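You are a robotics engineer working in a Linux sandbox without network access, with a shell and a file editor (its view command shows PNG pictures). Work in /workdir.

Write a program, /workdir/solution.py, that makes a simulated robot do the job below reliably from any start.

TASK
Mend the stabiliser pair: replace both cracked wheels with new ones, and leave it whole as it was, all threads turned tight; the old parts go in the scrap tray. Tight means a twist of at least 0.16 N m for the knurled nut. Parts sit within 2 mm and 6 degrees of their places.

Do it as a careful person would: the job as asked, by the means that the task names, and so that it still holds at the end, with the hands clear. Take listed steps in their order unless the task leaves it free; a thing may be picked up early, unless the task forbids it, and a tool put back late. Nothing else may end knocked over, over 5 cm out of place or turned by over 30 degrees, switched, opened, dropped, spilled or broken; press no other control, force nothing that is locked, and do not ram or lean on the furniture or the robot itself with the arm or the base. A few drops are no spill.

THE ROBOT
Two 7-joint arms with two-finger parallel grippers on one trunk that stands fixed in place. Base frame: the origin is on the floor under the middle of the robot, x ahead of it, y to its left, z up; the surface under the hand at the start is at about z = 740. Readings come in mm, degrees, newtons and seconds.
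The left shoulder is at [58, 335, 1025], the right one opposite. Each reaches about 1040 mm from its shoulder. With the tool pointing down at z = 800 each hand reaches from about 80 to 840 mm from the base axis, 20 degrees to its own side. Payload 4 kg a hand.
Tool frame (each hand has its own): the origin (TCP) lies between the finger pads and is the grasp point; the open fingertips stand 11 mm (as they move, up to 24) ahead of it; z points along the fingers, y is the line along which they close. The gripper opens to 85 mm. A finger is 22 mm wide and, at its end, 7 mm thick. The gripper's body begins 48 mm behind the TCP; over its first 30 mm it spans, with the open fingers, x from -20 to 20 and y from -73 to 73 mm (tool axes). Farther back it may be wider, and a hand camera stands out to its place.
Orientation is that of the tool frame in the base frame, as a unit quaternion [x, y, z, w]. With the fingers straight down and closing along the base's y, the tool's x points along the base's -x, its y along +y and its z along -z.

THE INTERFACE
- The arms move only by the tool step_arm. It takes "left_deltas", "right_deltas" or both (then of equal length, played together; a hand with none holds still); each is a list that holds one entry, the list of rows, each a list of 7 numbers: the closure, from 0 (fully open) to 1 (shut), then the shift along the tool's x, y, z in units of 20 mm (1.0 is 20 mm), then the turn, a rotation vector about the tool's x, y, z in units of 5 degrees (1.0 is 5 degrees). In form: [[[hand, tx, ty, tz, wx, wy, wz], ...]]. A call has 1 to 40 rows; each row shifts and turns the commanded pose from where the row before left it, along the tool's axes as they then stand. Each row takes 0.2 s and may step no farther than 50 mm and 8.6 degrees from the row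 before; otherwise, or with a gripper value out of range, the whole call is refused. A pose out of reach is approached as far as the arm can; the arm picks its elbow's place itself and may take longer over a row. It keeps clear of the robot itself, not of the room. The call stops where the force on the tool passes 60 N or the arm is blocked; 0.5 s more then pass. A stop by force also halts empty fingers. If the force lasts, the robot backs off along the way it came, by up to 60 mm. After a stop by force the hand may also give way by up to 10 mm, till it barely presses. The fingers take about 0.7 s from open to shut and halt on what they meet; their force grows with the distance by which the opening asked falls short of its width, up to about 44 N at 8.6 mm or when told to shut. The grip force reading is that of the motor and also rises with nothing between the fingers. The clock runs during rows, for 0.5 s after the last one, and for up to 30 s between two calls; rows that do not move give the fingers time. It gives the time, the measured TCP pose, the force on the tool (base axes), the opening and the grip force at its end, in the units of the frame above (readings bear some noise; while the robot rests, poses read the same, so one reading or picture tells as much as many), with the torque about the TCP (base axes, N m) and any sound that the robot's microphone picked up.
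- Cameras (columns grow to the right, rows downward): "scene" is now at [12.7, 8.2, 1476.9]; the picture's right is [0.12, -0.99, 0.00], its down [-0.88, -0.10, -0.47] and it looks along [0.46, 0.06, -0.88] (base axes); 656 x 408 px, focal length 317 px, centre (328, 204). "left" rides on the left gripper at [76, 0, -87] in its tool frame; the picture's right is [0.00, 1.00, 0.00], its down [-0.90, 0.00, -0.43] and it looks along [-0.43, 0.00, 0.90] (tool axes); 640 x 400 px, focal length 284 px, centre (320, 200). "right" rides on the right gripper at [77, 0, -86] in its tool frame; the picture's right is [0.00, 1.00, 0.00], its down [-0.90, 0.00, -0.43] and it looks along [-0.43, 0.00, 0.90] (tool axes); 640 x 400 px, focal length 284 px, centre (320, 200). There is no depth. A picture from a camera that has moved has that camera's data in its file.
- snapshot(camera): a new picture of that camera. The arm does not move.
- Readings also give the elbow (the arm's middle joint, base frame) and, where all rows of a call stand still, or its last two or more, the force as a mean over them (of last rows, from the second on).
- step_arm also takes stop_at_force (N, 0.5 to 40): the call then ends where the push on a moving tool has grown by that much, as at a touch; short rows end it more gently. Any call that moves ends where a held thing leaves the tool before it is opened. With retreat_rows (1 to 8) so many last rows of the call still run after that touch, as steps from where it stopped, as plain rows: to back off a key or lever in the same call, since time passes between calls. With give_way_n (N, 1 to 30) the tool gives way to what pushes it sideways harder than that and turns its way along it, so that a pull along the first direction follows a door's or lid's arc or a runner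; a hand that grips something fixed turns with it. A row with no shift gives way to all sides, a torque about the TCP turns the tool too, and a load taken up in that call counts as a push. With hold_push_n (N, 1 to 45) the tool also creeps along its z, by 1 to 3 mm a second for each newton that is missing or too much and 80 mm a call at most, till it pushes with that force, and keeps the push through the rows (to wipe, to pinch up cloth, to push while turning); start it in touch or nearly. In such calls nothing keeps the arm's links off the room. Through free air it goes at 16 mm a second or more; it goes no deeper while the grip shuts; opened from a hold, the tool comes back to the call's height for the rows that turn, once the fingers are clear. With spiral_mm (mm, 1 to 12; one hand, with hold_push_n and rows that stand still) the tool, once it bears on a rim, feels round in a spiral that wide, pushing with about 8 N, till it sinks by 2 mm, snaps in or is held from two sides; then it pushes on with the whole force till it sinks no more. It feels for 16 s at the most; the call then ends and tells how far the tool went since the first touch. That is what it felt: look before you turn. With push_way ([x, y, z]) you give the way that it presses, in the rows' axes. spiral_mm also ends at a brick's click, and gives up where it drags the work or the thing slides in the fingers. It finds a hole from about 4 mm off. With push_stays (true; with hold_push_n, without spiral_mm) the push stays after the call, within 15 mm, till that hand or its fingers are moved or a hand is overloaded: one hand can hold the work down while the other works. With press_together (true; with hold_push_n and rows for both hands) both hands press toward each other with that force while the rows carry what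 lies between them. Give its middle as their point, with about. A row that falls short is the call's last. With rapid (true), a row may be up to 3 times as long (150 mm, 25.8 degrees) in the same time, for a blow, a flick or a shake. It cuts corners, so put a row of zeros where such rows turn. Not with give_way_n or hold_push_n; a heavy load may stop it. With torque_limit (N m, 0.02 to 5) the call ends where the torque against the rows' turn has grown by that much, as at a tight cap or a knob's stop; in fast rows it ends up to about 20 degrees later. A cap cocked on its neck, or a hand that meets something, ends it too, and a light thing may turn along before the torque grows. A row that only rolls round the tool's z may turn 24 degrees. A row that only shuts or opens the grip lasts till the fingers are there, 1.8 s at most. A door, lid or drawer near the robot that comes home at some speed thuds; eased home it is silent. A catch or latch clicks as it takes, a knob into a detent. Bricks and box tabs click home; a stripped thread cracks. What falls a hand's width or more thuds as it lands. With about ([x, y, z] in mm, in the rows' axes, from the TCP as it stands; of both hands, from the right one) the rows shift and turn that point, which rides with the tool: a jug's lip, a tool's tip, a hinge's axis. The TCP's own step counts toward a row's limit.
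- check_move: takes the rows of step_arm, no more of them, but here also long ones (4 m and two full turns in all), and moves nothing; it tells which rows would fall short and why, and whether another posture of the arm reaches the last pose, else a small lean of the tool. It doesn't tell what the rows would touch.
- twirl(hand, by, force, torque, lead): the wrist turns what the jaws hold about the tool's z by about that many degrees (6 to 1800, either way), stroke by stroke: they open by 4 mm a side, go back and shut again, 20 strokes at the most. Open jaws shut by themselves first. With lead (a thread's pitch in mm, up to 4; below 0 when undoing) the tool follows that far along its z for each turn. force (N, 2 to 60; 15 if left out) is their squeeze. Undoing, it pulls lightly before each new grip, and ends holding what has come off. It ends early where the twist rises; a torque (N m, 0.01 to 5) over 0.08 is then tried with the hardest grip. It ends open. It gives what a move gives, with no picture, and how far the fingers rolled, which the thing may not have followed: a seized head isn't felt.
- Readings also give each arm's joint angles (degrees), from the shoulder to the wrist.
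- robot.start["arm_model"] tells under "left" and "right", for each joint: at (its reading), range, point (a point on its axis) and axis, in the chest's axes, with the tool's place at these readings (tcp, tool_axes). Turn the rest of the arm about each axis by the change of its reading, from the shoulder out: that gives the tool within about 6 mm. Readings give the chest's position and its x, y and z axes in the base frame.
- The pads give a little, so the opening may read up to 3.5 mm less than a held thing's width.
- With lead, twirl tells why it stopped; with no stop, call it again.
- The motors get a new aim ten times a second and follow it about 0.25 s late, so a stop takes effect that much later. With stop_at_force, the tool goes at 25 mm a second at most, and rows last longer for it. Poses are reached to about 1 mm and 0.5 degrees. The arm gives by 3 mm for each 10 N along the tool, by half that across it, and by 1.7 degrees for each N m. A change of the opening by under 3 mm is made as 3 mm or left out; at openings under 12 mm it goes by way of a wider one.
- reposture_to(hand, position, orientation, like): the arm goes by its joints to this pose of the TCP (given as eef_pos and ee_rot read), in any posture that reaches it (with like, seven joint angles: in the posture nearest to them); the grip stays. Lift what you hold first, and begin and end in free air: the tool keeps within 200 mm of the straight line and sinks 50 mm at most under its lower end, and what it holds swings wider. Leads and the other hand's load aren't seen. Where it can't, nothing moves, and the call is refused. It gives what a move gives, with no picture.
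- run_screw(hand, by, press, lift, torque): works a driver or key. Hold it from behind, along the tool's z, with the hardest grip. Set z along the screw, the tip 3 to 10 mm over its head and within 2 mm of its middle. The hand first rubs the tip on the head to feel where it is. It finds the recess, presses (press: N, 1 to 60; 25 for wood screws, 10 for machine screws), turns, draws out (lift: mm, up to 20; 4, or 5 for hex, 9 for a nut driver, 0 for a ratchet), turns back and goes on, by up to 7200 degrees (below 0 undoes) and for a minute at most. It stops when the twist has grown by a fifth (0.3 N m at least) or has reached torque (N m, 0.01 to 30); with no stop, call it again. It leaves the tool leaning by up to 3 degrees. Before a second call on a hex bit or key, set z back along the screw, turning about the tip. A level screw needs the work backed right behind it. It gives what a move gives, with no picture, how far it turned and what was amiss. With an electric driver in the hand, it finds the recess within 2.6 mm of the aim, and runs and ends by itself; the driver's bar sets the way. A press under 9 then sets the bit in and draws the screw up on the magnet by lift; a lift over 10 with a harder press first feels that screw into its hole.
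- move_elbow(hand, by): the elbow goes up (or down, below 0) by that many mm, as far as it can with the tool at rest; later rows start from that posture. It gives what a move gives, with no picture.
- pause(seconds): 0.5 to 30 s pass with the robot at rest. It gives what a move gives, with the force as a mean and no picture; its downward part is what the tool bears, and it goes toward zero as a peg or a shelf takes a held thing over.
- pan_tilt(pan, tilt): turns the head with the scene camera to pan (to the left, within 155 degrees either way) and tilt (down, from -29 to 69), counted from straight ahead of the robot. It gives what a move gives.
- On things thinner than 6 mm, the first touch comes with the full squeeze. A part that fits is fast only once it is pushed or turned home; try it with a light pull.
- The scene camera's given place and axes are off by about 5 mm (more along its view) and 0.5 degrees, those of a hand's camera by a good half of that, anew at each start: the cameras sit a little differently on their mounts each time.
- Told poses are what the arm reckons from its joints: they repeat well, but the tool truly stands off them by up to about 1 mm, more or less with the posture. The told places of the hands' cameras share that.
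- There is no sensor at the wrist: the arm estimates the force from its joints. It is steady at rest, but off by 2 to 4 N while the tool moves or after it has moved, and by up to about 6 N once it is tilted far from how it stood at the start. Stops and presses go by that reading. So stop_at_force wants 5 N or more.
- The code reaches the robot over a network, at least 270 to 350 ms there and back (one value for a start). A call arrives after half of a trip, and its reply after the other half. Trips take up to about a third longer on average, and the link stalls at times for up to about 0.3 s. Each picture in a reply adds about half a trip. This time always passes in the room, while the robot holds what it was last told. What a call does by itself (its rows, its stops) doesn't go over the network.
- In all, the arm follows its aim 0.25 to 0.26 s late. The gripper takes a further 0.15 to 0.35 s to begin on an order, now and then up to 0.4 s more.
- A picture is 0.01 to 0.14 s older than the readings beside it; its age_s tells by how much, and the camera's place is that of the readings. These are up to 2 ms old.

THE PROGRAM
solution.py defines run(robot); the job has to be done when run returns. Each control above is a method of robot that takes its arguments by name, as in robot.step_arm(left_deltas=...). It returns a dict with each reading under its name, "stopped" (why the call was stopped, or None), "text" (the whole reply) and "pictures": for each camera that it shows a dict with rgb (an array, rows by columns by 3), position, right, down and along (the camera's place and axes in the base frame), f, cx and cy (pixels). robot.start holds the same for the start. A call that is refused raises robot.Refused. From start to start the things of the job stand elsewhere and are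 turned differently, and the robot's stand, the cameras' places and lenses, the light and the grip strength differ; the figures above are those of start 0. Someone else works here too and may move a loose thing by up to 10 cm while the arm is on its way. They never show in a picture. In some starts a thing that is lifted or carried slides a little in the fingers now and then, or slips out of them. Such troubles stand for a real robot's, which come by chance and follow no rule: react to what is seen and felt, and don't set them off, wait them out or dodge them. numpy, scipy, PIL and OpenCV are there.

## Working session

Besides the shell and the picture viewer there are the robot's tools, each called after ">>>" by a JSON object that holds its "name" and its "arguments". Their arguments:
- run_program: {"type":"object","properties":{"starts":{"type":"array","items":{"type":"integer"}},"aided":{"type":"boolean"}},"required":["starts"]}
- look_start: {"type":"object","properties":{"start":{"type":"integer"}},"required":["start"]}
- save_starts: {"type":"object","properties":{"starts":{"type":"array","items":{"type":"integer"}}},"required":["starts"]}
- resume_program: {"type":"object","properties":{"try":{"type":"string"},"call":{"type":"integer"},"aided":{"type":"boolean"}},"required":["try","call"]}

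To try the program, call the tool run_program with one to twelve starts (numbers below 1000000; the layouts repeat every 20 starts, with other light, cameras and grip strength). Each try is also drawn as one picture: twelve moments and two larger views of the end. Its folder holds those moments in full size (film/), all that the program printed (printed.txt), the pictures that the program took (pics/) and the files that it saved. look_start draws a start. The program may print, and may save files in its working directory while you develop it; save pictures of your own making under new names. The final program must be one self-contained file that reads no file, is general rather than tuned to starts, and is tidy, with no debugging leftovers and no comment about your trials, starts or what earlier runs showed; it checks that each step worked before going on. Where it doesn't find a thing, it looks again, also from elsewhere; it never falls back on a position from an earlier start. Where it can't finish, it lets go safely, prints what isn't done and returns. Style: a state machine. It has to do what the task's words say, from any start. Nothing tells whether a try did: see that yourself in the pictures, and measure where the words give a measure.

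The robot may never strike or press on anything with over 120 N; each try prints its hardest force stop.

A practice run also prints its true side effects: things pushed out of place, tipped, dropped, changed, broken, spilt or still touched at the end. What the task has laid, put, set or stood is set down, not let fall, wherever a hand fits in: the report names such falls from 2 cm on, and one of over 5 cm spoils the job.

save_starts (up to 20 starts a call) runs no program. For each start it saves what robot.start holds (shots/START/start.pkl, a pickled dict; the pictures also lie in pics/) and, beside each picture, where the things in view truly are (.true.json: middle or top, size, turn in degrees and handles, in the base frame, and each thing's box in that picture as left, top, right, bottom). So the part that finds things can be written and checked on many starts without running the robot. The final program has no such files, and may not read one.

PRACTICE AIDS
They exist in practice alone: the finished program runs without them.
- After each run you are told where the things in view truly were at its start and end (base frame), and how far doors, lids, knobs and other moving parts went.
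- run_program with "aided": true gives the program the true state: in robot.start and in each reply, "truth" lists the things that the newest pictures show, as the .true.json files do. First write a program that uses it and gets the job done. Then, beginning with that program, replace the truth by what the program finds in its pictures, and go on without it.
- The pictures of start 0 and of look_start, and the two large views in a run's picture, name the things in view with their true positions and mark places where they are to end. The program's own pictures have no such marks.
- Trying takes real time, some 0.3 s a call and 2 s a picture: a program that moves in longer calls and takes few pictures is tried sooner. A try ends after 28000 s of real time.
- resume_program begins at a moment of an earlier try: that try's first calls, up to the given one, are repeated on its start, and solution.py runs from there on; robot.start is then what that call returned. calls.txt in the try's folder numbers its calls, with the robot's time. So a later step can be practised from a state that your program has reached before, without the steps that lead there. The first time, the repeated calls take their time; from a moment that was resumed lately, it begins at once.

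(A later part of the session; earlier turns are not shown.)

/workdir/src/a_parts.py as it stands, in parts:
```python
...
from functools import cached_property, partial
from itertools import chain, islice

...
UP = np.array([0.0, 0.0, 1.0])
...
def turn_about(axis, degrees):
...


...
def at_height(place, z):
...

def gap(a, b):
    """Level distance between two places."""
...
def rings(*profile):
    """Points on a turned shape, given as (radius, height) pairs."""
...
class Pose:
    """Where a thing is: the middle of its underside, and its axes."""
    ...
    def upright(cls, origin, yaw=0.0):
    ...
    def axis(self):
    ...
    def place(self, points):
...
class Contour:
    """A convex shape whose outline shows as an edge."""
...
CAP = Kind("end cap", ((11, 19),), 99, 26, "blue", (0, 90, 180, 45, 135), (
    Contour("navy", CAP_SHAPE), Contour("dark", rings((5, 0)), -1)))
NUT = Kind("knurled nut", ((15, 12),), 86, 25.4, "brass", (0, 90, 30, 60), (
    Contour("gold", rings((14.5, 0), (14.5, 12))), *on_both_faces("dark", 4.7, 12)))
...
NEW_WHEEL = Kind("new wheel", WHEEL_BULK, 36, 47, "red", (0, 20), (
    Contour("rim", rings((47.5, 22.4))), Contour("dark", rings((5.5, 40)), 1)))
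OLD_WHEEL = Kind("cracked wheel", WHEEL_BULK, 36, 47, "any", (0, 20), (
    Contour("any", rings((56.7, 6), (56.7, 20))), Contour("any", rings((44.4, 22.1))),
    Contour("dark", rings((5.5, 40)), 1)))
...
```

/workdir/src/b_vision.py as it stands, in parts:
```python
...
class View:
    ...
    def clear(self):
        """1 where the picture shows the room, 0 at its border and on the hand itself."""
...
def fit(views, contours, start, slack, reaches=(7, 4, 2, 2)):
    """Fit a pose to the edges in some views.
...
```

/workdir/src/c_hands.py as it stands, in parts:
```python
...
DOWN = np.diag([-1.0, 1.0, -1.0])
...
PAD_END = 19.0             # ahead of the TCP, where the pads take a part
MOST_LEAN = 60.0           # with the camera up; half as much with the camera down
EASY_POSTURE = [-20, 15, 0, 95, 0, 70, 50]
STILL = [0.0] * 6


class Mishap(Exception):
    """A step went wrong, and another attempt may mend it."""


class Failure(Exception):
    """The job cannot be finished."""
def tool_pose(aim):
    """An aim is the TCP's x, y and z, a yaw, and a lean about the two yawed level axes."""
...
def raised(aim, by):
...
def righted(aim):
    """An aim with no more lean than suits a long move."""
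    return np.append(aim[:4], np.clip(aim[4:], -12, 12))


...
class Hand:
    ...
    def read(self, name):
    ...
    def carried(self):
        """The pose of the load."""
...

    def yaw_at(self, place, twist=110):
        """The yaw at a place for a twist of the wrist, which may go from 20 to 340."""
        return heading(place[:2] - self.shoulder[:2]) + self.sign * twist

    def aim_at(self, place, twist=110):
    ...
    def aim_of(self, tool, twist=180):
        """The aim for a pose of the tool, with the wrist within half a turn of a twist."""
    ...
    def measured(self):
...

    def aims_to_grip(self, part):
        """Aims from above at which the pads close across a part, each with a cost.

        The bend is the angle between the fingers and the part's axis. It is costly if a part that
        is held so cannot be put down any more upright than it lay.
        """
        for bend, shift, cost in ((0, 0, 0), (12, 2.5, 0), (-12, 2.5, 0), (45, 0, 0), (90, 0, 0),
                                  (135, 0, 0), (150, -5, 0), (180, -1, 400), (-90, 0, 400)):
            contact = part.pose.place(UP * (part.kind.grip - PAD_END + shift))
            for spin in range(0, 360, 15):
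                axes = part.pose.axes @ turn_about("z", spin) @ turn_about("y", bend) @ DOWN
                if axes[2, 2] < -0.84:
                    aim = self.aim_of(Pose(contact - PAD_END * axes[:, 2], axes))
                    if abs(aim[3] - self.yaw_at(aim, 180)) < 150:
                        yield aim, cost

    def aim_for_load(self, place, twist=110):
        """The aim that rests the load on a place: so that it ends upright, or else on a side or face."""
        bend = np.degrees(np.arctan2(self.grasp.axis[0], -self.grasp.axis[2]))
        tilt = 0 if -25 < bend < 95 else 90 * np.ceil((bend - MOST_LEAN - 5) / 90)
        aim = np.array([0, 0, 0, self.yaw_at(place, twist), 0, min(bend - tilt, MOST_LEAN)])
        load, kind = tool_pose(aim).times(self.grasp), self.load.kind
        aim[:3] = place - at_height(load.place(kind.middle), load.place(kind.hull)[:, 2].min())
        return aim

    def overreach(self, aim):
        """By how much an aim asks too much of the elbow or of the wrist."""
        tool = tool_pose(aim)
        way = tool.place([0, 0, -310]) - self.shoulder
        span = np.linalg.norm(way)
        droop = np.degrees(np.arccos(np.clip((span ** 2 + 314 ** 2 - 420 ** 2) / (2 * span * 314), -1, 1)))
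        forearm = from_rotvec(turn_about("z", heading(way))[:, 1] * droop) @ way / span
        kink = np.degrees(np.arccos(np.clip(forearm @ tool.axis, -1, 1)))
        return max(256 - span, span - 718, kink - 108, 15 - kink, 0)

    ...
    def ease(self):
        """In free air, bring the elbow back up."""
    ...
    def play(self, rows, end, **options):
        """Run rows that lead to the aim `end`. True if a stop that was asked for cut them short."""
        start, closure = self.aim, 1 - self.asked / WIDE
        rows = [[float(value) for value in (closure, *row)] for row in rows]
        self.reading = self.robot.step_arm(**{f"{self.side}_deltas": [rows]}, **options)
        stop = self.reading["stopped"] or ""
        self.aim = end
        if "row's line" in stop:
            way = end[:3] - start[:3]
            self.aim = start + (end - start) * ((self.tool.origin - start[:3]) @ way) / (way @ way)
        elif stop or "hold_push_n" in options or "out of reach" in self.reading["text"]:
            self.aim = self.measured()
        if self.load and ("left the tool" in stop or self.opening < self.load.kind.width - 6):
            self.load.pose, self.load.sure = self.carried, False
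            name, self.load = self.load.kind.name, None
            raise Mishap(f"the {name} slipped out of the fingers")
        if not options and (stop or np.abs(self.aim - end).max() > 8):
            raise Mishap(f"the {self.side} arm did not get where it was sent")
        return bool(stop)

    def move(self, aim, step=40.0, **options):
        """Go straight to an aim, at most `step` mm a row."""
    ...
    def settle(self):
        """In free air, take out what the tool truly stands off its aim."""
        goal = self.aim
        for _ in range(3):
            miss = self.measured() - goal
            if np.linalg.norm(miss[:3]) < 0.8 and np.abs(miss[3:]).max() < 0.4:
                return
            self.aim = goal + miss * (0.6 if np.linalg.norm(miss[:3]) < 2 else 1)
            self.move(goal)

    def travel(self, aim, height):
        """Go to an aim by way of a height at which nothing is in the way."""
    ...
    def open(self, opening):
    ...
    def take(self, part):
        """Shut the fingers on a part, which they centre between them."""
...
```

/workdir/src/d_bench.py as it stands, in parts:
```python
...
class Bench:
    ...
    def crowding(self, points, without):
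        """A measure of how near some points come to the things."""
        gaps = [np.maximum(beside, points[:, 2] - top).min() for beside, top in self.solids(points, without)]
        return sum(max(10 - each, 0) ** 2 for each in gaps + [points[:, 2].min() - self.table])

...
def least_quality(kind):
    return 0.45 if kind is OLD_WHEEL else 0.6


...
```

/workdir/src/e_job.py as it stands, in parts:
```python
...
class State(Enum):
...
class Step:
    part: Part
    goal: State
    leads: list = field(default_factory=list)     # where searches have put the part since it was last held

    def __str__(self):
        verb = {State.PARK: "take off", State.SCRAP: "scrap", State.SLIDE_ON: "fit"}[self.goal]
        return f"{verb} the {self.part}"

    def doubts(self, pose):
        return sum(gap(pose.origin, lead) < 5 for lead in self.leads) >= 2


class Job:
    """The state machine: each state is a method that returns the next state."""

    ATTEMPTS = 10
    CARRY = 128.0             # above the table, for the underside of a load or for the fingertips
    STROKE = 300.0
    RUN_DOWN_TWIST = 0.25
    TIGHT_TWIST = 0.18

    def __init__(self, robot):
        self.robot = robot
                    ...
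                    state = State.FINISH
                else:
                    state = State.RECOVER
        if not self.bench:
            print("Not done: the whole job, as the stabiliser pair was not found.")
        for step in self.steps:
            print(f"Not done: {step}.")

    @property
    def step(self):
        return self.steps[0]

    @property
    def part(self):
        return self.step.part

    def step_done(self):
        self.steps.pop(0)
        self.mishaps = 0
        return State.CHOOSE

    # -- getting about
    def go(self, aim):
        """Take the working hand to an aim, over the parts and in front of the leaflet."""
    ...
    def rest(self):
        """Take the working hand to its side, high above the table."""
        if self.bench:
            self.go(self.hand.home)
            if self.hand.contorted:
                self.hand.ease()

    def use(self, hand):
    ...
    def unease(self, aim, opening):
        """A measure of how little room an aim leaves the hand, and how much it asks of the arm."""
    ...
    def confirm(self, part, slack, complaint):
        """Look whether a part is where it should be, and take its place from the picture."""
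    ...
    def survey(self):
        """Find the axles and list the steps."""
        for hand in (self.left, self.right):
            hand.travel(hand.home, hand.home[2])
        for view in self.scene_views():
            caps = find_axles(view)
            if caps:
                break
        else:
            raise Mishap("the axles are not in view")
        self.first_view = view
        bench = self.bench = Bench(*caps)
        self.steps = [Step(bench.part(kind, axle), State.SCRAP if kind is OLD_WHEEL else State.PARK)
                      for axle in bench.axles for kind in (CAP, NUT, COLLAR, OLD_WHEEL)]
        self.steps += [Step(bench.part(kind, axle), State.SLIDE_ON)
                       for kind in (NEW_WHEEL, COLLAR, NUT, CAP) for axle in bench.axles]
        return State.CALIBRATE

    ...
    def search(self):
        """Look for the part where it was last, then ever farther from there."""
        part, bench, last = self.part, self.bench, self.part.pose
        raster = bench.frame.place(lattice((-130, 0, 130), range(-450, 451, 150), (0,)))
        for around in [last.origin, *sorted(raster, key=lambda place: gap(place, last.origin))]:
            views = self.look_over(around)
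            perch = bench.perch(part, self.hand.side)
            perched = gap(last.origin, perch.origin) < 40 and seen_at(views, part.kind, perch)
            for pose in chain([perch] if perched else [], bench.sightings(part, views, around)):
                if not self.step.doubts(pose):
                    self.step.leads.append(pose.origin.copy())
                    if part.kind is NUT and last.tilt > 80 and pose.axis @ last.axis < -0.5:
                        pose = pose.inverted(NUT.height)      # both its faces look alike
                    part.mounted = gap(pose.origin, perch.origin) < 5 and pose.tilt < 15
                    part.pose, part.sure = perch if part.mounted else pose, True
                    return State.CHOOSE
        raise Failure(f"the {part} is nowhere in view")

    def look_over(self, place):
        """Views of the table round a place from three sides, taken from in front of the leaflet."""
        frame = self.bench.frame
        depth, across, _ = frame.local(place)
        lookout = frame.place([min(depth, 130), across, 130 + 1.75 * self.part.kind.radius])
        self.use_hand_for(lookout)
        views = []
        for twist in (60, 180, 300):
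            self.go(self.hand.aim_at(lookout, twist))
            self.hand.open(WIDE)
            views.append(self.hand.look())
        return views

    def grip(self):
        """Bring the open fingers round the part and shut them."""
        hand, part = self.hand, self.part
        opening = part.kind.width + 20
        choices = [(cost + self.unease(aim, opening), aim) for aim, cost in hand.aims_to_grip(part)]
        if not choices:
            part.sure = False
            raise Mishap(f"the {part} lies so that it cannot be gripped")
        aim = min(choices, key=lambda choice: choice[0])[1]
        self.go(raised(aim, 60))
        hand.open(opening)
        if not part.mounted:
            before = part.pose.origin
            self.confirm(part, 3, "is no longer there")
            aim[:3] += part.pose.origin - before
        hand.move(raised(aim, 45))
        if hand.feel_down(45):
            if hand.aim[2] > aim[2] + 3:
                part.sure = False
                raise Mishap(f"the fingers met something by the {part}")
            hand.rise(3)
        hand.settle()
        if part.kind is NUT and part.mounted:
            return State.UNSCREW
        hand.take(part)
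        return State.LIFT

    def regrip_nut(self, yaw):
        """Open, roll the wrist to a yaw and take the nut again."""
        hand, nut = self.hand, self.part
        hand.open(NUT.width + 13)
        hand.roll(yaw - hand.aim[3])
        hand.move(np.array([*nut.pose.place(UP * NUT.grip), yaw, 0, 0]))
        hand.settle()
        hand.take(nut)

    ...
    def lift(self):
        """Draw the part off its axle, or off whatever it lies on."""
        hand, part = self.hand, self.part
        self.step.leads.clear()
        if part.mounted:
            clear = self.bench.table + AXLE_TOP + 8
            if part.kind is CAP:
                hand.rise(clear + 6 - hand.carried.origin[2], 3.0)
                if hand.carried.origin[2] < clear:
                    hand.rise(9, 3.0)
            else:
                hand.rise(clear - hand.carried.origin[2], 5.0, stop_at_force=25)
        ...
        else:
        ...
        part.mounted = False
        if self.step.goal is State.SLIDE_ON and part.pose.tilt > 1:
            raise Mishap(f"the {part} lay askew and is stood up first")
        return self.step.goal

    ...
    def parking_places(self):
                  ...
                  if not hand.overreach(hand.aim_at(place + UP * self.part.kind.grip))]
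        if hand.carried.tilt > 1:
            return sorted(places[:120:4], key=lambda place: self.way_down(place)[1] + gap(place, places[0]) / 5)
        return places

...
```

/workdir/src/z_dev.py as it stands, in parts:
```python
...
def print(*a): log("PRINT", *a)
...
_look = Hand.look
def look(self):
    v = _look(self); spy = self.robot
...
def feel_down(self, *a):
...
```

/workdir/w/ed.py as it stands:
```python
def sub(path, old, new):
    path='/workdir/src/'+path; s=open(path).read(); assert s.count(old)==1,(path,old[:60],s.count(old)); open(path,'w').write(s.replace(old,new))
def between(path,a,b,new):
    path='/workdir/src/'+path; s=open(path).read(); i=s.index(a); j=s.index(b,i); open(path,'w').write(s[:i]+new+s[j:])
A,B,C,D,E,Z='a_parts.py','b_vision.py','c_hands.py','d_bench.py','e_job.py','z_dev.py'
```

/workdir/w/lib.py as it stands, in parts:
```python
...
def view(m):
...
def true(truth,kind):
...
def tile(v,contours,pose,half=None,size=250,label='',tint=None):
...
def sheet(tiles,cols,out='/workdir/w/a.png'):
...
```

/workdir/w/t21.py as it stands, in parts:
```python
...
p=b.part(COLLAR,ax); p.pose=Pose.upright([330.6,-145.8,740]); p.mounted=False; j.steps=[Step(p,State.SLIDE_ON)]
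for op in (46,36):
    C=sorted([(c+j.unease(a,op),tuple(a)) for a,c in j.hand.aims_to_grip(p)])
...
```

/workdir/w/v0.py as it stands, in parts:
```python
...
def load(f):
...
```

```bash
cd /workdir && grep -E "rest new wheel" runs/01[56]*/log.txt | awk '{for(i=1;i<=NF;i++) if($i=="q" && $(i+1)<0.72) print}' | cut -c1-170 | head; cat > w/t22.py <<'E'
exec(open('w/lib.py').read())
D=pickle.load(open('w/set.pkl','rb')); T=[]
for run,st,ax,ms in D:
    if run[:3] in('015','016') and 'new wheel' in st and len(T)<12:
        c=[t for t in true(ms[0][-1],NEW_WHEEL) if gap(t[0],ms[0][5])<30]
        if not c: continue
        vs=[view(m) for m in ms]; p,q=fit(vs,NEW_WHEEL.contours,Pose.upright(c[0][0]),(3,3,3,0),(3,2,2))
        qs=[fit(vs,(k,),p,(.01,0,0,0),(2,))[1] for k in NEW_WHEEL.contours]
        print(run,round(q,2),np.round(qs,2))
        if q<0.8: T+=[tile(v,NEW_WHEEL.contours,p,size=300,label=run) for v in vs]
sheet(T,3) if T else 0
E
python w/t22.py
```

```text
runs/015_start20/log.txt:    rest new wheel spot [314.2, 337.9, 809.9] q 0.66 at [298.7, 308.7, 762.1] tilt 1 TRUE off [-0.7, -2.7, -2.1] tilt 0
runs/015_start20/log.txt:    rest new wheel spot [298.7, 308.7, 764.5] q 0.65 at [298.7, 308.6, 762.0] tilt 1 TRUE off [-0.7, -2.6, -2.0] tilt 0
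runs/015_start20/log.txt:    rest new wheel spot [305.4, 310.1, 777.9] q 0.71 at [298.0, 305.9, 762.0] tilt 1 TRUE off [-0.0, 0.1, -2.0] tilt 0
runs/015_start20/log.txt:    rest new wheel spot [298.0, 305.9, 764.4] q 0.71 at [298.0, 305.9, 762.0] tilt 1 TRUE off [0.0, 0.1, -2.0] tilt 0
runs/015_start22/log.txt:    rest new wheel spot [613.2, 268.8, 761.9] q 0.64 at [607.2, 270.2, 762.5] tilt 1 TRUE off [0.8, 0.8, -2.5] tilt 0
runs/015_start22/log.txt:    rest new wheel spot [607.2, 270.2, 764.9] q 0.61 at [607.3, 270.2, 762.6] tilt 1 TRUE off [0.7, 0.8, -2.6] tilt 0
runs/015_start22/log.txt:    rest new wheel spot [399.4, 284.6, 809.9] q 0.29 at [391.7, 281.6, 790.6] tilt 6 TRUE off [-20.7, -11.6, -30.6] tilt 0
runs/015_start22/log.txt:    rest new wheel spot [377.4, 267.5, 761.9] q 0.64 at [370.4, 269.3, 762.5] tilt 1 TRUE off [0.6, 0.7, -2.5] tilt 0
runs/015_start22/log.txt:    rest new wheel spot [370.4, 269.2, 764.9] q 0.6 at [370.1, 269.4, 762.6] tilt 1 TRUE off [0.9, 0.6, -2.6] tilt 0
runs/015_start35/log.txt:    rest new wheel spot [335.2, 243.3, 825.9] q 0.39 at [351.2, 246.7, 840.5] tilt 20 TRUE off [-72.2, -29.7, -80.5] tilt 0
015_start20 0.74 [0.93 0.54]
015_start20 0.71 [0.81 0.59]
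015_start22 0.61 [0.77 0.45]
015_start22 0.58 [0.76 0.41]
```

```bash
cd /workdir && cat > w/t23.py <<'E'
exec(open('w/lib.py').read())
D=pickle.load(open('w/set.pkl','rb')); S=[]
for run,st,ax,ms in D:
    if run[:3] in('015','016') and 'new wheel' in st:
        c=[t for t in true(ms[0][-1],NEW_WHEEL) if gap(t[0],ms[0][5])<30 and t[1]==0]
        if c: S.append((run,c[0][0],[view(m) for m in ms]))
for run,o,vs in S:
    out=[]
    for tint,r0,z0,rs in (('rim',47.5,22.4,np.arange(45.5,49.6,0.5)),('dark',5.5,40,np.arange(4.5,7,0.25))):
        best=max(((*fit(vs,(Contour(tint,rings((r,z0))),),Pose.upright(o),(2,3,0,0),(3,2,2))[::-1],r) for r in rs),key=lambda t:t[0])
        out.append((round(best[0],2),float(best[2]),(best[1].origin-o).round(1).tolist()))
    print(run,out)
run,o,vs=[s for s in S if '22' in s[0]][0]; p=fit(vs,NEW_WHEEL.contours,Pose.upright(o),(3,0,0,0),(3,2,2))[0]
sheet([tile(v,NEW_WHEEL.contours,p,size=450) for v in vs],3)
E
python w/t23.py
```

```text
015_start20 [(1.0, 48.0, [0.2, 0.9, 1.6]), (0.94, 4.75, [0.1, 0.7, 0.5])]
015_start20 [(1.0, 48.0, [0.2, 0.0, 0.6]), (1.0, 4.5, [0.2, -0.1, -0.3])]
015_start22 [(1.0, 48.0, [-0.4, -0.4, 1.4]), (1.0, 4.5, [-0.3, -0.4, -0.3])]
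015_start22 [(1.0, 48.0, [-0.6, -0.3, 1.3]), (1.0, 4.5, [-0.6, -0.3, -0.7])]
015_start30 [(1.0, 48.0, [-0.1, 0.0, -0.3]), (1.0, 4.5, [-0.3, -0.1, -0.9])]
015_start30 [(1.0, 48.0, [-0.0, 0.2, -0.4]), (0.99, 5.25, [-0.2, 0.1, -1.6])]
015_start30 [(1.0, 48.0, [0.0, 0.2, -0.3]), (1.0, 4.5, [0.1, 0.0, -1.1])]
015_start35 [(1.0, 48.0, [0.3, -0.7, -0.7]), (1.0, 4.5, [0.3, -0.8, -1.2])]
015_start35 [(1.0, 48.0, [0.3, -0.4, -0.7]), (1.0, 5.0, [0.3, -0.3, -1.2])]
015_start37 [(1.0, 47.5, [-0.1, -0.9, 0.8]), (1.0, 4.75, [-0.2, -1.0, -0.3])]
015_start37 [(1.0, 47.5, [-0.5, -1.0, 0.6]), (1.0, 4.75, [-0.6, -1.0, -0.5])]
015_start9 [(1.0, 48.5, [-0.0, -0.0, -3.3]), (1.0, 4.75, [-0.0, -0.1, -2.7])]
015_start9 [(1.0, 48.0, [-0.6, -0.4, -1.5]), (1.0, 4.75, [-0.8, -0.5, -1.7])]
016_start23 [(1.0, 47.5, [0.8, -1.1, 1.5]), (1.0, 4.75, [0.8, -1.0, 0.3])]
016_start23 [(1.0, 47.5, [1.0, -0.9, 1.5]), (1.0, 4.75, [1.0, -0.9, 0.0])]
016_start24 [(1.0, 48.0, [0.7, 0.5, 0.0]), (1.0, 4.5, [0.7, 0.5, -1.3])]
016_start26 [(1.0, 48.0, [-0.5, -0.6, -0.9]), (1.0, 4.5, [-0.5, -0.6, -1.6])]
016_start27 [(1.0, 48.0, [-0.5, -1.5, -0.6]), (1.0, 4.75, [-0.6, -1.5, -1.3])]
016_start32 [(1.0, 48.5, [0.3, 0.4, -1.6]), (1.0, 4.5, [0.3, 0.4, -2.2])]
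```

View /workdir/w/a.png

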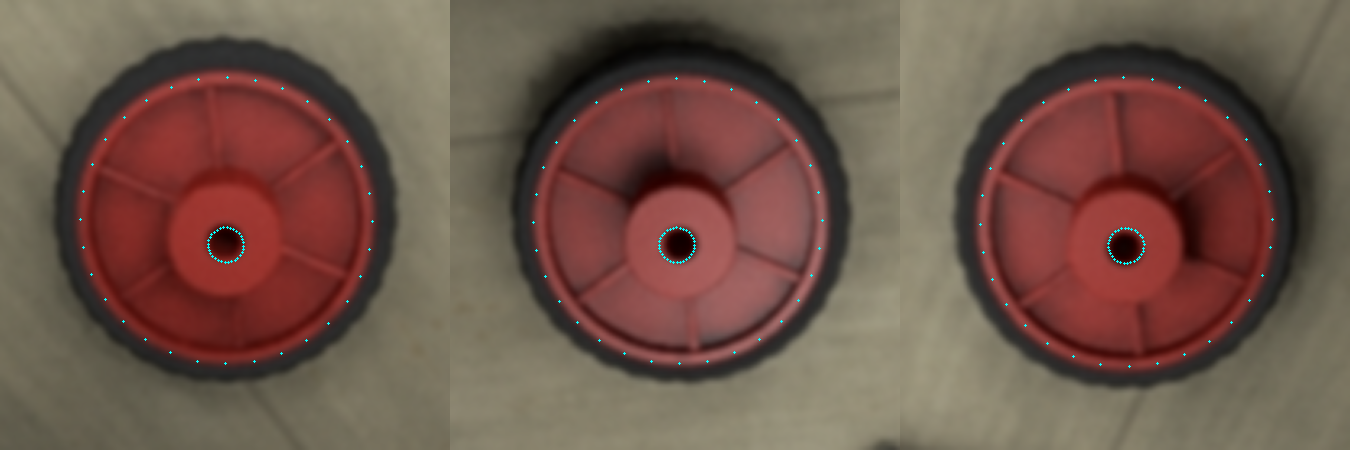

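```bash
cd /workdir && python - <<'E'
exec(open('w/ed.py').read())
sub(A,'Contour("rim", rings((47.5, 22.4))), Contour("dark", rings((5.5, 40)), 1)))','Contour("rim", rings((48.1, 22.4))), Contour("dark", rings((4.7, 40)), 1)))')
sub(A,'''    Contour("dark", rings((5.5, 40)), 1)))''','''    Contour("dark", rings((4.7, 40)), 1)))''')
sub(D,"    return 0.45 if kind is OLD_WHEEL else 0.6\n","    return {OLD_WHEEL: 0.45, NEW_WHEEL: 0.5, CAP: 0.76}.get(kind, 0.62)\n")
sub(D,'''        return sum(max(10 - each, 0) ** 2 for each in gaps + [points[:, 2].min() - self.table])''',
'''        gaps = np.append(gaps, points[:, 2].min() - self.table)
        return np.sum(np.maximum(10 - gaps, 0) ** 2 + 80 * np.maximum(-gaps, 0))''')
sub(C,'''    return np.append(aim[:4], np.clip(aim[4:], -12, 12))''','''    return aim * [1, 1, 1, 1, 0, 0] if np.linalg.norm(aim[4:]) > SLIGHT_LEAN else aim''')
sub(C,'''EASY_POSTURE =''','''SLIGHT_LEAN = 13.0
EASY_POSTURE =''')
between(C,"    def aims_to_grip","    def aim_for_load",'''    def aims_to_grip(self, part):
        """Aims from above at which the pads close across a part, each with a cost."""
        for (bend, rise, cost), offset in product(GRIPS, (0,) if part.mounted else (0, 6, -6)):
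            contact = part.pose.place(UP * (part.kind.grip - PAD_END + rise))
            for spin in range(0, 360, 10):
                axes = part.pose.axes @ turn_about("z", spin) @ turn_about("y", bend) @ DOWN
                if axes[2, 2] < -0.84:
                    aim = self.aim_of(Pose(contact - axes @ [offset, 0, PAD_END], axes))
                    if abs(aim[3] - self.yaw_at(aim, 180)) < 150:
                        yield aim, cost + 8 * abs(offset)

''')
sub(C,'''STILL = [0.0] * 6
''','''STILL = [0.0] * 6
# Ways to grip: the bend between the fingers and the part's axis, a shift along that axis, and a cost,
# which is high where a part that is held so cannot be put down any more upright than it lay.
GRIPS = ((0, 0, 0), (12, 2.5, 0), (-12, 2.5, 0), (24, 4.5, 40), (-24, 4.5, 40), (45, 0, 0), (70, 0, 0),
         (90, 0, 0), (135, 0, 0), (150, -5, 0), (180, -1, 400), (-90, 0, 400))
''')
sub(A,"from itertools import chain, islice","from itertools import chain, islice, product")
sub(C,'''        bend = np.degrees(np.arctan2(self.grasp.axis[0], -self.grasp.axis[2]))
        tilt = 0 if -25 < bend < 95 else''','''        bend = self.bend
        tilt = 0 if -28 < bend < 95 else''')
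sub(C,'''    def yaw_at(self''','''    @property
    def bend(self):
        """The angle between the fingers and the load's axis, counted toward the camera."""
        return float(np.degrees(np.arctan2(self.grasp.axis[0], -self.grasp.axis[2])))

    def yaw_at(self''')
sub(C,'''        """By how much an aim asks too much of the elbow or of the wrist."""
        tool = tool_pose(aim)
        way = tool.place([0, 0, -310]) - self.shoulder
''','''        """By how much an aim asks too much of the elbow or the wrist, or brings them too near the trunk."""
        tool = tool_pose(aim)
        wrist = tool.place([0, 0, -310])
        way = wrist - self.shoulder
''')
sub(C,"kink - 108, 15 - kink, 0)","kink - 108, 15 - kink, 200 - wrist[0], 0)")
between(C,"    @property\n    def contorted","    def look(self)",'''    def within_reach(self, place):
        """The place nearest to a given one from which the hand can look down with ease."""
        away = at_height(place - self.shoulder, 0)
        span = np.linalg.norm(away)
        return place + away * (np.clip(span, 230, 660) / span - 1)

    @property
    def contorted(self):
        return abs(self.read("joint angles")[2]) > 70

    def go_home(self):
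        """From high up, go home by the joints, so that the elbow ends in its best place."""
        home = tool_pose(self.home)
        with suppress(self.robot.Refused):
            self.reading = self.robot.reposture_to(
                hand=self.side, position=home.origin.tolist(),
                orientation=Rotation.from_matrix(home.axes).as_quat().tolist(), like=EASY_POSTURE)
            self.aim = self.measured()

''')
sub(C,'''((self.tool.origin - start[:3]) @ way) / (way @ way)''','''((self.tool.origin - start[:3]) @ way) / (way @ way + 1e-9)''')
sub(C,'''        if not options and (stop or np.abs(self.aim - end).max() > 8):''','''        if not options and (np.abs(self.aim - end).max() > 8 or stop and "left the tool" not in stop):''')
sub(C,'''        """In free air, take out what the tool truly stands off its aim."""''','''        """Take out what the tool truly stands off its aim, but never push it down."""''')
sub(C,'''            miss = self.measured() - goal
''','''            miss = self.measured() - goal
            miss[2] = min(miss[2], 0)
''')
between(E,"    leads: list = field","\n\nclass Job",'''    false_leads: list = field(default_factory=list)     # places where a closer look did not show the part
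    failed_aims: list = field(default_factory=list)     # at which the hand did not get hold of it

    def __str__(self):
        verb = {State.PARK: "take off", State.SCRAP: "scrap", State.SLIDE_ON: "fit"}[self.goal]
        return f"{verb} the {self.part}"

    def doubts(self, pose):
        return (sum(gap(pose.origin, place) < 12 for place in self.false_leads) > 1
                or sum(gap(pose.origin, aim) < 25 for aim in self.failed_aims) > 4)

    def dislike(self, aim):
        """A cost for aims like those that have failed."""
        misses = [(aim - failed + 90) % 180 - 90 for failed in self.failed_aims if gap(aim, failed) < 30]
        return sum(400 * np.exp(-np.sum((miss / [6, 6, 20, 25, 12, 12]) ** 2)) for miss in misses)
''')
sub(E,'''            if self.hand.contorted:
                self.hand.ease()
''','''            if self.hand.contorted:
                self.hand.go_home()
''')
sub(E,'''            hand.travel(hand.home, hand.home[2])
''','''            with suppress(Mishap):
                hand.travel(hand.home, hand.home[2])
            hand.go_home()
''')
sub(E,'''                    self.step.leads.append(pose.origin.copy())
''','')
sub(E,"self.go(self.hand.aim_at(lookout, twist))","self.go(self.hand.aim_at(self.hand.within_reach(lookout), twist))")
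between(E,"    def grip(self):","    def regrip_nut",'''    def grip(self):
        """Bring the open fingers round the part and shut them."""
        hand, part, step = self.hand, self.part, self.step
        opening = part.kind.width + 16
        aim, _ = min(hand.aims_to_grip(part), default=(None, 0),
                     key=lambda way: way[1] + self.unease(way[0], opening) + step.dislike(way[0]))
        if aim is None:
            raise Failure(f"the {part} lies so that it cannot be gripped")
        step.failed_aims.append(aim)
        self.go(raised(aim, 60))
        hand.open(opening)
        if not part.mounted:
            before = part.pose.origin
            step.false_leads.append(before)
            self.confirm(part, 3, "is no longer there")
            step.false_leads.pop()
            aim[:3] += part.pose.origin - before
        hand.move(raised(aim, 45))
        if hand.feel_down(45):
            if hand.aim[2] > aim[2] + 3:
                part.sure = False
                raise Mishap(f"the fingers met something by the {part}")
            hand.rise(3)
        hand.settle()
        if part.kind is NUT and part.mounted:
            return State.UNSCREW
        hand.take(part)
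        return State.LIFT

''')
sub(E,'''        self.step.leads.clear()
''','''        self.step.failed_aims.clear()
        self.step.false_leads.clear()
''')
sub(E,'''        if self.step.goal is State.SLIDE_ON and part.pose.tilt > 1:
            raise Mishap(f"the {part} lay askew and is stood up first")''','''        if self.step.goal is State.SLIDE_ON and (part.pose.tilt > 1 or abs(hand.bend) > SLIGHT_LEAN):
            raise Mishap(f"the {part} is held askew and is put down first")''')
sub(E,"        if hand.carried.tilt > 1:\n","        if abs(hand.bend) > 3:\n")
E
grep -n "width + " src/e_job.py; sed -i 's/for op in (46,36)/for op in (42,)/' w/t21.py; time python w/t21.py | head -4
```

```text
308:        opening = part.kind.width + 16
337:        hand.open(NUT.width + 13)
386:        return min(((aim, self.unease(aim, self.part.kind.width + 16)) for aim in aims),
398:        hand.open(part.kind.width + 16)
459:        hand.open(part.kind.width + 20)
498:        hand.open(NUT.width + 13)
523:            self.hand.open(max(self.hand.asked, self.part.kind.width + 16))
42 170 [ 325. -144.  765.  -20.    0.    0.] [np.float64(7.9), np.float64(1.9)]
42 232 [ 325. -145.  765.  -10.    0.    0.] [np.float64(0.3), np.float64(3.9)]
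42 249 [ 329. -145.  769.  -30.    0.   12.] [np.float64(7.2), np.float64(-0.2)]
42 281 [ 325. -144.  765. -200.    0.    0.] [np.float64(7.9), np.float64(-0.1), np.float64(1.9)]
real	0m1.268s
user	0m1.363s
sys	0m0.099s
```

```bash
cd /workdir && ls && cat build.sh && wc -l src/*.py && ./build.sh src/z_dev.py && python -c "import ast;ast.parse(open('solution.py').read())" && echo ok
```

```text
__pycache__
build.sh
pics
runs
shots
solution.py
src
src_bak_013
start0
w
#!/bin/bash
# build.sh [extra files]: concatenates the sources into solution.py
cd /workdir; cat src/a_parts.py src/b_vision.py src/c_hands.py src/d_bench.py src/e_job.py "$@" > solution.py; python -m py_compile solution.py && wc -l solution.py
  168 src/a_parts.py
  259 src/b_vision.py
  256 src/c_hands.py
  205 src/d_bench.py
  563 src/e_job.py
   92 src/z_dev.py
   27 src/z_drop.py
 1570 total
1543 solution.py
ok
```

```bash
cd /workdir && cat src/a_parts.py src/b_vision.py
```

```text
"""Mend the stabiliser pair: swap both cracked wheels for new ones.

Each axle is stripped (cap, nut, collar, wheel) and the pair is built up again in the
leaflet's order. Things are found with the cameras, and each step is checked by sight
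or by touch. Lengths are in mm, angles in degrees, forces in N and twists in N m.
"""
from contextlib import suppress
from dataclasses import dataclass, field
from enum import Enum, auto
from functools import cached_property, partial
from itertools import chain, islice, product

import cv2
import numpy as np
from scipy.optimize import least_squares
from scipy.spatial.transform import Rotation

UP = np.array([0.0, 0.0, 1.0])


# ---------------------------------------------------------------- geometry

def turn_about(axis, degrees):
    return Rotation.from_euler(axis, degrees, degrees=True).as_matrix()


def from_rotvec(degrees):
    return Rotation.from_rotvec(degrees, degrees=True).as_matrix()


def to_rotvec(matrix):
    return Rotation.from_matrix(matrix).as_rotvec(degrees=True)


def at_height(place, z):
    return np.array([place[0], place[1], z], float)


def gap(a, b):
    """Level distance between two places."""
    return float(np.hypot(a[0] - b[0], a[1] - b[1]))


def heading(vector):
    return float(np.degrees(np.arctan2(vector[1], vector[0])))


def rings(*profile):
    """Points on a turned shape, given as (radius, height) pairs."""
    a = np.radians(np.arange(0, 360, 6))
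    return np.vstack([np.column_stack([r * np.cos(a), r * np.sin(a), np.full(a.size, float(z))])
                      for r, z in profile])


def lattice(xs, ys, zs):
    return np.array([[x, y, z] for x in xs for y in ys for z in zs], float)


@dataclass
class Pose:
    """Where a thing is: the middle of its underside, and its axes."""
    origin: np.ndarray
    axes: np.ndarray

    @classmethod
    def upright(cls, origin, yaw=0.0):
        return cls(np.array(origin, float), turn_about("z", yaw))

    @classmethod
    def along(cls, origin, axis):
        """A pose whose z is a given direction and whose y is level."""
        tilt = np.degrees(np.arccos(np.clip(axis[2], -1, 1)))
        return cls(np.array(origin, float), turn_about("z", heading(axis)) @ turn_about("y", tilt))

    @property
    def axis(self):
        return self.axes[:, 2]

    @property
    def tilt(self):
        return float(np.degrees(np.arccos(np.clip(self.axis[2], -1, 1))))

    def place(self, points):
        return np.asarray(points, float) @ self.axes.T + self.origin

    def local(self, points):
        return (np.asarray(points, float) - self.origin) @ self.axes

    def times(self, inner):
        return Pose(self.place(inner.origin), self.axes @ inner.axes)

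    def inverted(self, height):
        """The pose of a thing of some height that fills the same room the other way up."""
        return Pose(self.place(UP * height), self.axes * [-1, 1, -1])


# ---------------------------------------------------------------- the product

@dataclass(frozen=True, eq=False)
class Contour:
    """A convex shape whose outline shows as an edge."""
    tint: str         # a colour measure that is higher inside it
    points: np.ndarray
    face: int = 0     # 1 if it shows only from above, -1 if only from below


@dataclass(frozen=True, eq=False)
class Kind:
    name: str
    bulk: tuple       # (radius, height) of the cylinders that it fills; the last one is gripped
    seat: float       # underside above the table when it is fitted
    grip: float       # TCP above the underside in a straight grip
    colour: str       # the tint in which it stands out
    tilts: tuple      # at about which it may come to rest
    contours: tuple

    @property
    def radius(self):
        return self.bulk[0][0]

    @property
    def width(self):
        return 2 * self.bulk[-1][0]

    @property
    def height(self):
        return self.bulk[-1][1]

    @property
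    def middle(self):
        """The middle of its main contour."""
        return UP * self.contours[0].points[:, 2].mean()

    @property
    def hull(self):
        return rings(*[(radius, z) for radius, top in self.bulk for z in (0, top)])


def on_both_faces(tint, radius, height):
    return Contour(tint, rings((radius, height)), 1), Contour(tint, rings((radius, 0)), -1)


WHEEL_BULK = ((57.5, 23), (18, 40))
CAP_SHAPE = rings((10.8, 0), (10.8, 12.7), (10, 15.1), (8.3, 16.8), (5.4, 18.2), (1, 19))
CAP = Kind("end cap", ((11, 19),), 99, 26, "blue", (0, 90, 180, 45, 135), (
    Contour("navy", CAP_SHAPE), Contour("dark", rings((5, 0)), -1)))
NUT = Kind("knurled nut", ((15, 12),), 86, 25.4, "brass", (0, 90, 30, 60), (
    Contour("gold", rings((14.5, 0), (14.5, 12))), *on_both_faces("dark", 4.7, 12)))
COLLAR = Kind("axle collar", ((13, 10),), 76, 25.2, "slate", (0, 90, 30, 60), (
    Contour("slate", rings((12.8, 0), (12.8, 10))), *on_both_faces("any", 5.6, 10)))
NEW_WHEEL = Kind("new wheel", WHEEL_BULK, 36, 47, "red", (0, 20), (
    Contour("rim", rings((48.1, 22.4))), Contour("dark", rings((4.7, 40)), 1)))
OLD_WHEEL = Kind("cracked wheel", WHEEL_BULK, 36, 47, "any", (0, 20), (
    Contour("any", rings((56.7, 6), (56.7, 20))), Contour("any", rings((44.4, 22.1))),
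    Contour("dark", rings((4.7, 40)), 1)))

TABLE_GUESS = 740.0
AXLE_SPACING = 170.0
AXLE_TOP = 110.0           # above the table, as are the next two
STACK_TOP = CAP.seat + CAP.height
THREAD_START = 95.0        # underside of a nut that rests on the thread
PITCH = 1.5
TRAY_HALF = np.array([150.0, 85.0])
TRAY_RIM, TRAY_FLOOR = 36.0, 4.0
TRAY_CONTOURS = (Contour("grey", lattice((-149, 149), (-84, 84), (TRAY_RIM,))),)
# Board, cross bar, brackets and leaflet: middle, half size and top, from midway between the axles.
FRAME_BOXES = (((59, 0), (106, 151), 21), ((68, 0), (10, 135), 36), ((120, -85), (45, 16), 75),
               ((120, 85), (45, 16), 75), ((340, 0), (100, 330), 270))


# ---------------------------------------------------------------- seeing

class View:
    """A picture and its camera; `fix` is a shift and a turn that correct the camera's mount."""

    def __init__(self, picture, fix=(0, 0, 0, 0, 0, 0), blockers=()):
        self.rgb = picture["rgb"]
        self.focal = picture["f"]
        self.centre = np.array([picture["cx"], picture["cy"]]) - 0.5
        self.told_place = np.array(picture["position"], float)
        self.told_axes = from_rotvec(to_rotvec(
            np.column_stack([picture["right"], picture["down"], picture["along"]])))
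        self.blockers = blockers
        self.correct(fix)

    def correct(self, fix):
        self.place = self.told_place + self.told_axes @ np.asarray(fix[:3], float)
        self.axes = self.told_axes @ from_rotvec(np.asarray(fix[3:], float))

    def project(self, points):
        q = (np.asarray(points, float) - self.place) @ self.axes
        return q[..., :2] / np.maximum(q[..., 2:], 1.0) * self.focal + self.centre

    @cached_property
    def clear(self):
        """1 where the picture shows the room, 0 at its border and on the hand itself."""
        mask = np.zeros(self.rgb.shape[:2], np.float32)
        mask[3:-3, 3:-3] = 1
        for points in self.blockers:
            cv2.fillConvexPoly(mask, cv2.convexHull(self.project(points).astype(np.int32)), 0)
        return mask

    @cached_property
    def tints(self):
        """Colour measures: logarithmic ones hardly change with the light, linear ones place edges truly."""
        smooth = np.moveaxis(cv2.GaussianBlur(self.rgb.astype(np.float32), (0, 0), 0.7), 2, 0)
        r, g, b = np.log(smooth + 8)
        tints = {"blue": b - r, "brass": g - b, "red": r - g, "grey": 2 * (b - r) - 0.5 * g,
                 "dark": -np.max([r, g, b], 0), "any": g}
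        r, g, b = smooth
        return tints | {"navy": (0.6 * b - r) / 40, "gold": (r + g - 2.4 * b) / 80,
                        "slate": (4.5 * b - r - 4 * g) / 150, "rim": (r - g) / 60}

    @staticmethod
    def sample(image, pixels):
        pixels = np.atleast_3d(pixels).astype(np.float32)
        return cv2.remap(image, pixels[..., 0], pixels[..., 1], cv2.INTER_LINEAR)

    def facing(self, pose):
        """The cosine of the angle between a thing's axis and the way to the camera."""
        way = self.place - pose.origin
        return pose.axis @ way / np.linalg.norm(way)

    def sees(self, points):
        return self.sample(self.clear, self.project(points).reshape(1, -1, 2))[0] > 0.99

    def plan(self, tint, grid):
        """A tint at a grid of points, and which of these points are in view."""
        pixels = self.project(grid)
        return self.sample(self.tints[tint], pixels), self.sample(self.clear, pixels) > 0.99

    def usual(self, tint, grid):
        values, seen = self.plan(tint, grid)
        return np.median(values[seen]) if seen.any() else 0.0


def level_grid(centre, span, step):
    offsets = np.arange(-span, span + step / 2, step)
    dx, dy = np.meshgrid(offsets, offsets, indexing="ij")
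    return np.stack([dx, dy, np.zeros_like(dx)], -1) + centre


def patch_score(view, kind, grid):
    """How far a patch of the part's size and colour stands out at each point of a grid."""
    image, seen = view.plan(kind.colour, grid)

    def mean(size, least):
        disc = cv2.getStructuringElement(cv2.MORPH_ELLIPSE, (size, size)).astype(np.float32)
        disc /= disc.sum()
        share = cv2.filter2D(seen.astype(np.float32), -1, disc)
        total = cv2.filter2D(image * seen, -1, disc)
        return np.where(share > least, total / np.maximum(share, least), np.nan)

    outside = mean(5, 0.5)
    around = np.array([np.roll(outside, (round(11 * np.cos(a)), round(11 * np.sin(a))), (0, 1))
                       for a in np.radians(np.arange(0, 360, 45))])
    enough = np.isfinite(around).sum(0) >= 5
    rival = np.sort(np.nan_to_num(around, nan=-99), 0)[-3]
    return np.nan_to_num(np.where(enough, mean(11, 0.7) - rival, 0))


def ring_score(view, kind, grid):
    """How far each point of a grid is ringed by edges out to the part's radius."""
    image, seen = view.plan(kind.colour, grid)
    seen = cv2.erode(seen.astype(np.uint8), np.ones((5, 5), np.uint8))
    slope = cv2.Sobel(image, cv2.CV_32F, 0, 1) + 1j * cv2.Sobel(image, cv2.CV_32F, 1, 0)
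    way = seen * slope ** 2 / (np.abs(slope) ** 2 + 0.1)
    offset = level_grid(np.zeros(3), 62, 2.0) @ np.array([1, 1j, 0])
    band = (np.abs(offset) > 0.68 * kind.radius) & (np.abs(offset) < 1.05 * kind.radius)
    ring = band * np.exp(2j * np.angle(offset)) / band.sum()
    return sum(cv2.filter2D(part(way).astype(np.float32), -1, part(ring).astype(np.float32))
               for part in (np.real, np.imag))


def spots(views, kind, centre, span, rises=(0,), possible=lambda place: True):
    """Places on some levels over `centre` where most views suggest a part's middle, the best first."""
    if kind is OLD_WHEEL:
        scorer, step, floor = ring_score, 2.0, 0.12
    else:
        scorer, step = patch_score, kind.contours[0].points[:, 0].max() / 6
        floor = 0.4 if kind is NEW_WHEEL else 0.18
    peaks, places = [], []
    for rise in rises:
        grid = level_grid(centre + UP * rise, span + kind.radius, step)
        scores = np.sort([scorer(view, kind, grid) for view in views], 0).astype(np.float32)
        score = scores[(len(views) - 1) // 2]
        top = (score >= cv2.dilate(score, np.ones((11, 11), np.uint8))) & (score > floor)
        peaks += zip(score[top], grid[top])
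    for _, place in sorted(peaks, key=lambda peak: -peak[0])[:600]:
        if all(gap(place, other) > kind.radius for other in places) and possible(place):
            places.append(place)
            yield place


def outline(view, pose, points, count=64):
    """Evenly spread points of a convex shape's outline, and their outward normals in the picture."""
    pixels = view.project(pose.place(points))
    hull = cv2.convexHull(pixels.astype(np.float32), returnPoints=False).ravel()
    hull = np.append(hull, hull[0])
    sides = np.diff(pixels[hull], axis=0)
    lengths = np.linalg.norm(sides, axis=1) + 1e-9
    starts = np.cumsum(lengths) - lengths
    run = np.arange(count) * lengths.sum() / count
    k = np.searchsorted(starts, run, side="right") - 1
    share = ((run - starts[k]) / lengths[k])[:, None]
    normals = sides[k, ::-1] * [1, -1] / lengths[k, None]
    normals *= np.sign(np.sum((pixels[hull[k]] - pixels.mean(0)) * normals, 1))[:, None]
    return points[hull[k]] * (1 - share) + points[hull[k + 1]] * share, normals


def trace(view, contour, pose, reach):
    """Seek the picture's edge along each normal of an outline, up to `reach` pixels off."""
    points, normals = outline(view, pose, contour.points)
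    seen = view.sees(pose.place(points))
    pixels = view.project(pose.place(points))
    steps = np.arange(-reach - 1, reach + 1.01, 0.5)
    profile = view.sample(view.tints[contour.tint], pixels[:, None] + normals[:, None] * steps[:, None])
    fall = (profile[:, :-4] + profile[:, 1:-3] - profile[:, 3:-1] - profile[:, 4:]) / 2
    if contour.tint == "any":
        fall = np.abs(fall)
    k = np.clip(fall.argmax(1), 1, fall.shape[1] - 2)
    before, best, after = (fall[np.arange(k.size), k + d] for d in (-1, 0, 1))
    nudge = np.clip(0.5 * (before - after) / np.minimum(before - 2 * best + after, -1e-6), -1, 1)
    edges = pixels + normals * (steps[k + 2] + 0.5 * nudge)[:, None]
    weights = np.clip(best / 0.12 - 0.3, 0, 1)
    return view, points[seen], normals[seen], edges[seen], weights[seen]


def showing(views, contours, pose):
    return [(view, contour) for view in views for contour in contours
            if not contour.face or contour.face * view.facing(pose) > 0.45]


def fit(views, contours, start, slack, reaches=(7, 4, 2, 2)):
    """Fit a pose to the edges in some views.

    `slack` is how far it may be off: level, in height, in tilt and in yaw.
    Returns the pose and the share of its outlines that lies on edges.
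    """
    scale = np.array(slack, float)[[0, 0, 1, 2, 2, 3]]
    pivot = UP * contours[0].points[:, 2].mean()

    def posed(x):
        axes = from_rotvec(x[3:] * scale[3:]) @ start.axes
        return Pose(start.place(pivot) + x[:3] * scale[:3] - axes @ pivot, axes)

    def misses(x):
        pose = posed(x)
        return np.concatenate([np.sum((view.project(pose.place(points)) - edges) * normals, 1)
                               for view, points, normals, edges, _ in traces])

    x = np.zeros(6)
    for reach in reaches:
        pose = posed(x)
        traces = [trace(view, contour, pose, reach) for view, contour in showing(views, contours, pose)]
        weights = np.concatenate([t[4] for t in traces])
        if weights.size < 20:
            return start, 0.0
        x = least_squares(lambda x: np.append(misses(x) * weights, x), x,
                          loss="cauchy", f_scale=0.3 + reach / 6, max_nfev=15).x
    pose = posed(x)
    near = max(1.1, 0.6 * views[0].focal / np.linalg.norm(views[0].place - pose.origin))
    return pose, float(np.mean((np.abs(misses(x)) < near) * weights))


def resting_pose(views, kind, middle):
    """Of the poses in which a part may rest near a place, the one that explains most edges."""
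    best, evidence = None, -np.inf
    for tilt in kind.tilts:
        for bearing in range(0, 360, 60) if tilt % 180 else (0,):
            axes = turn_about("z", bearing) @ turn_about("y", tilt)
            pose, quality = fit(views, kind.contours, Pose(middle - axes @ kind.middle, axes),
                                (4, 5, 15, 15), (8, 4, 2, 2))
            support = (quality - 0.5) * len(showing(views, kind.contours, pose))
            if support > evidence:
                best, evidence = (pose, quality), support
    pose, quality = best
    if kind in (NUT, COLLAR) and pose.tilt > 90:
        pose = pose.inverted(kind.height)
    return Pose.along(pose.origin, pose.axis), quality


def wood_map(view, grid, sample_points):
    """Where a grid shows bare table, judged by the colour at points that mostly lie on it."""
    bare = view.plan("any", grid)[1]
    for tint, margin in (("red", 0.07), ("brass", 0.085), ("any", 0.75)):
        wood = view.usual(tint, sample_points)
        bare &= np.abs(cv2.medianBlur(view.plan(tint, grid)[0], 3) - wood) < margin
    return bare


def find_tray(view, centre, sample_points):
    """The tray's pose: a grey oblong with table round it. None if there is none."""
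    step = 5.0
    grid = level_grid(centre + UP * TRAY_RIM, 700, step)
    image, seen = view.plan("grey", grid)
    wood = view.usual("grey", sample_points)
    grey = (np.clip((image - wood) / 0.3, 0, 1) * seen).astype(np.float32)
    offsets = level_grid(np.zeros(3), 210, step)
    best, start = 0.5, None
    for yaw in range(-90, 90, 4):
        beyond = (np.abs(offsets @ turn_about("z", yaw))[..., :2] - TRAY_HALF).max(-1)
        inside, band = beyond < 0, (beyond > 8) & (beyond < 35)
        score = cv2.filter2D(grey, -1, (inside / inside.sum() - band / band.sum()).astype(np.float32))
        if score.max() > best:
            best = score.max()
            start = Pose.upright(at_height(grid[score == best][0], centre[2]), yaw)
    if start is None:
        return None
    pose, quality = fit([view], TRAY_CONTOURS, start, (10, 0, 0, 4), (4, 3, 2))
    return pose if quality > 0.4 else None


def finger_tips(opening):
    """How far the fingertips stand ahead of the TCP at an opening."""
    return np.sqrt(57.5 ** 2 - (opening / 2 - 5.5) ** 2) - 33.1


def hand_blockers(opening):
    """Convex pieces, in the tool frame, that cover the hand in its own camera's picture."""
    tip, inner = finger_tips(opening), opening / 2 - 0.5
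    pad = lattice((-13, 13), (inner, inner + 9), (tip + 1, tip - 40))
    links = np.vstack([lattice((-15, 15), (inner + 2, inner + 17), (tip - 18, tip - 40)),
                       lattice((-21, 21), (inner + 2, inner + 34), (-30,)),
                       lattice((-21, 21), (10, inner + 40), (-60,))])
    palm = lattice((-30, 25), (-60, 60), (-44, -70))
    return [palm] + [piece * [1, side, 1] for piece in (pad, links) for side in (1, -1)]
```

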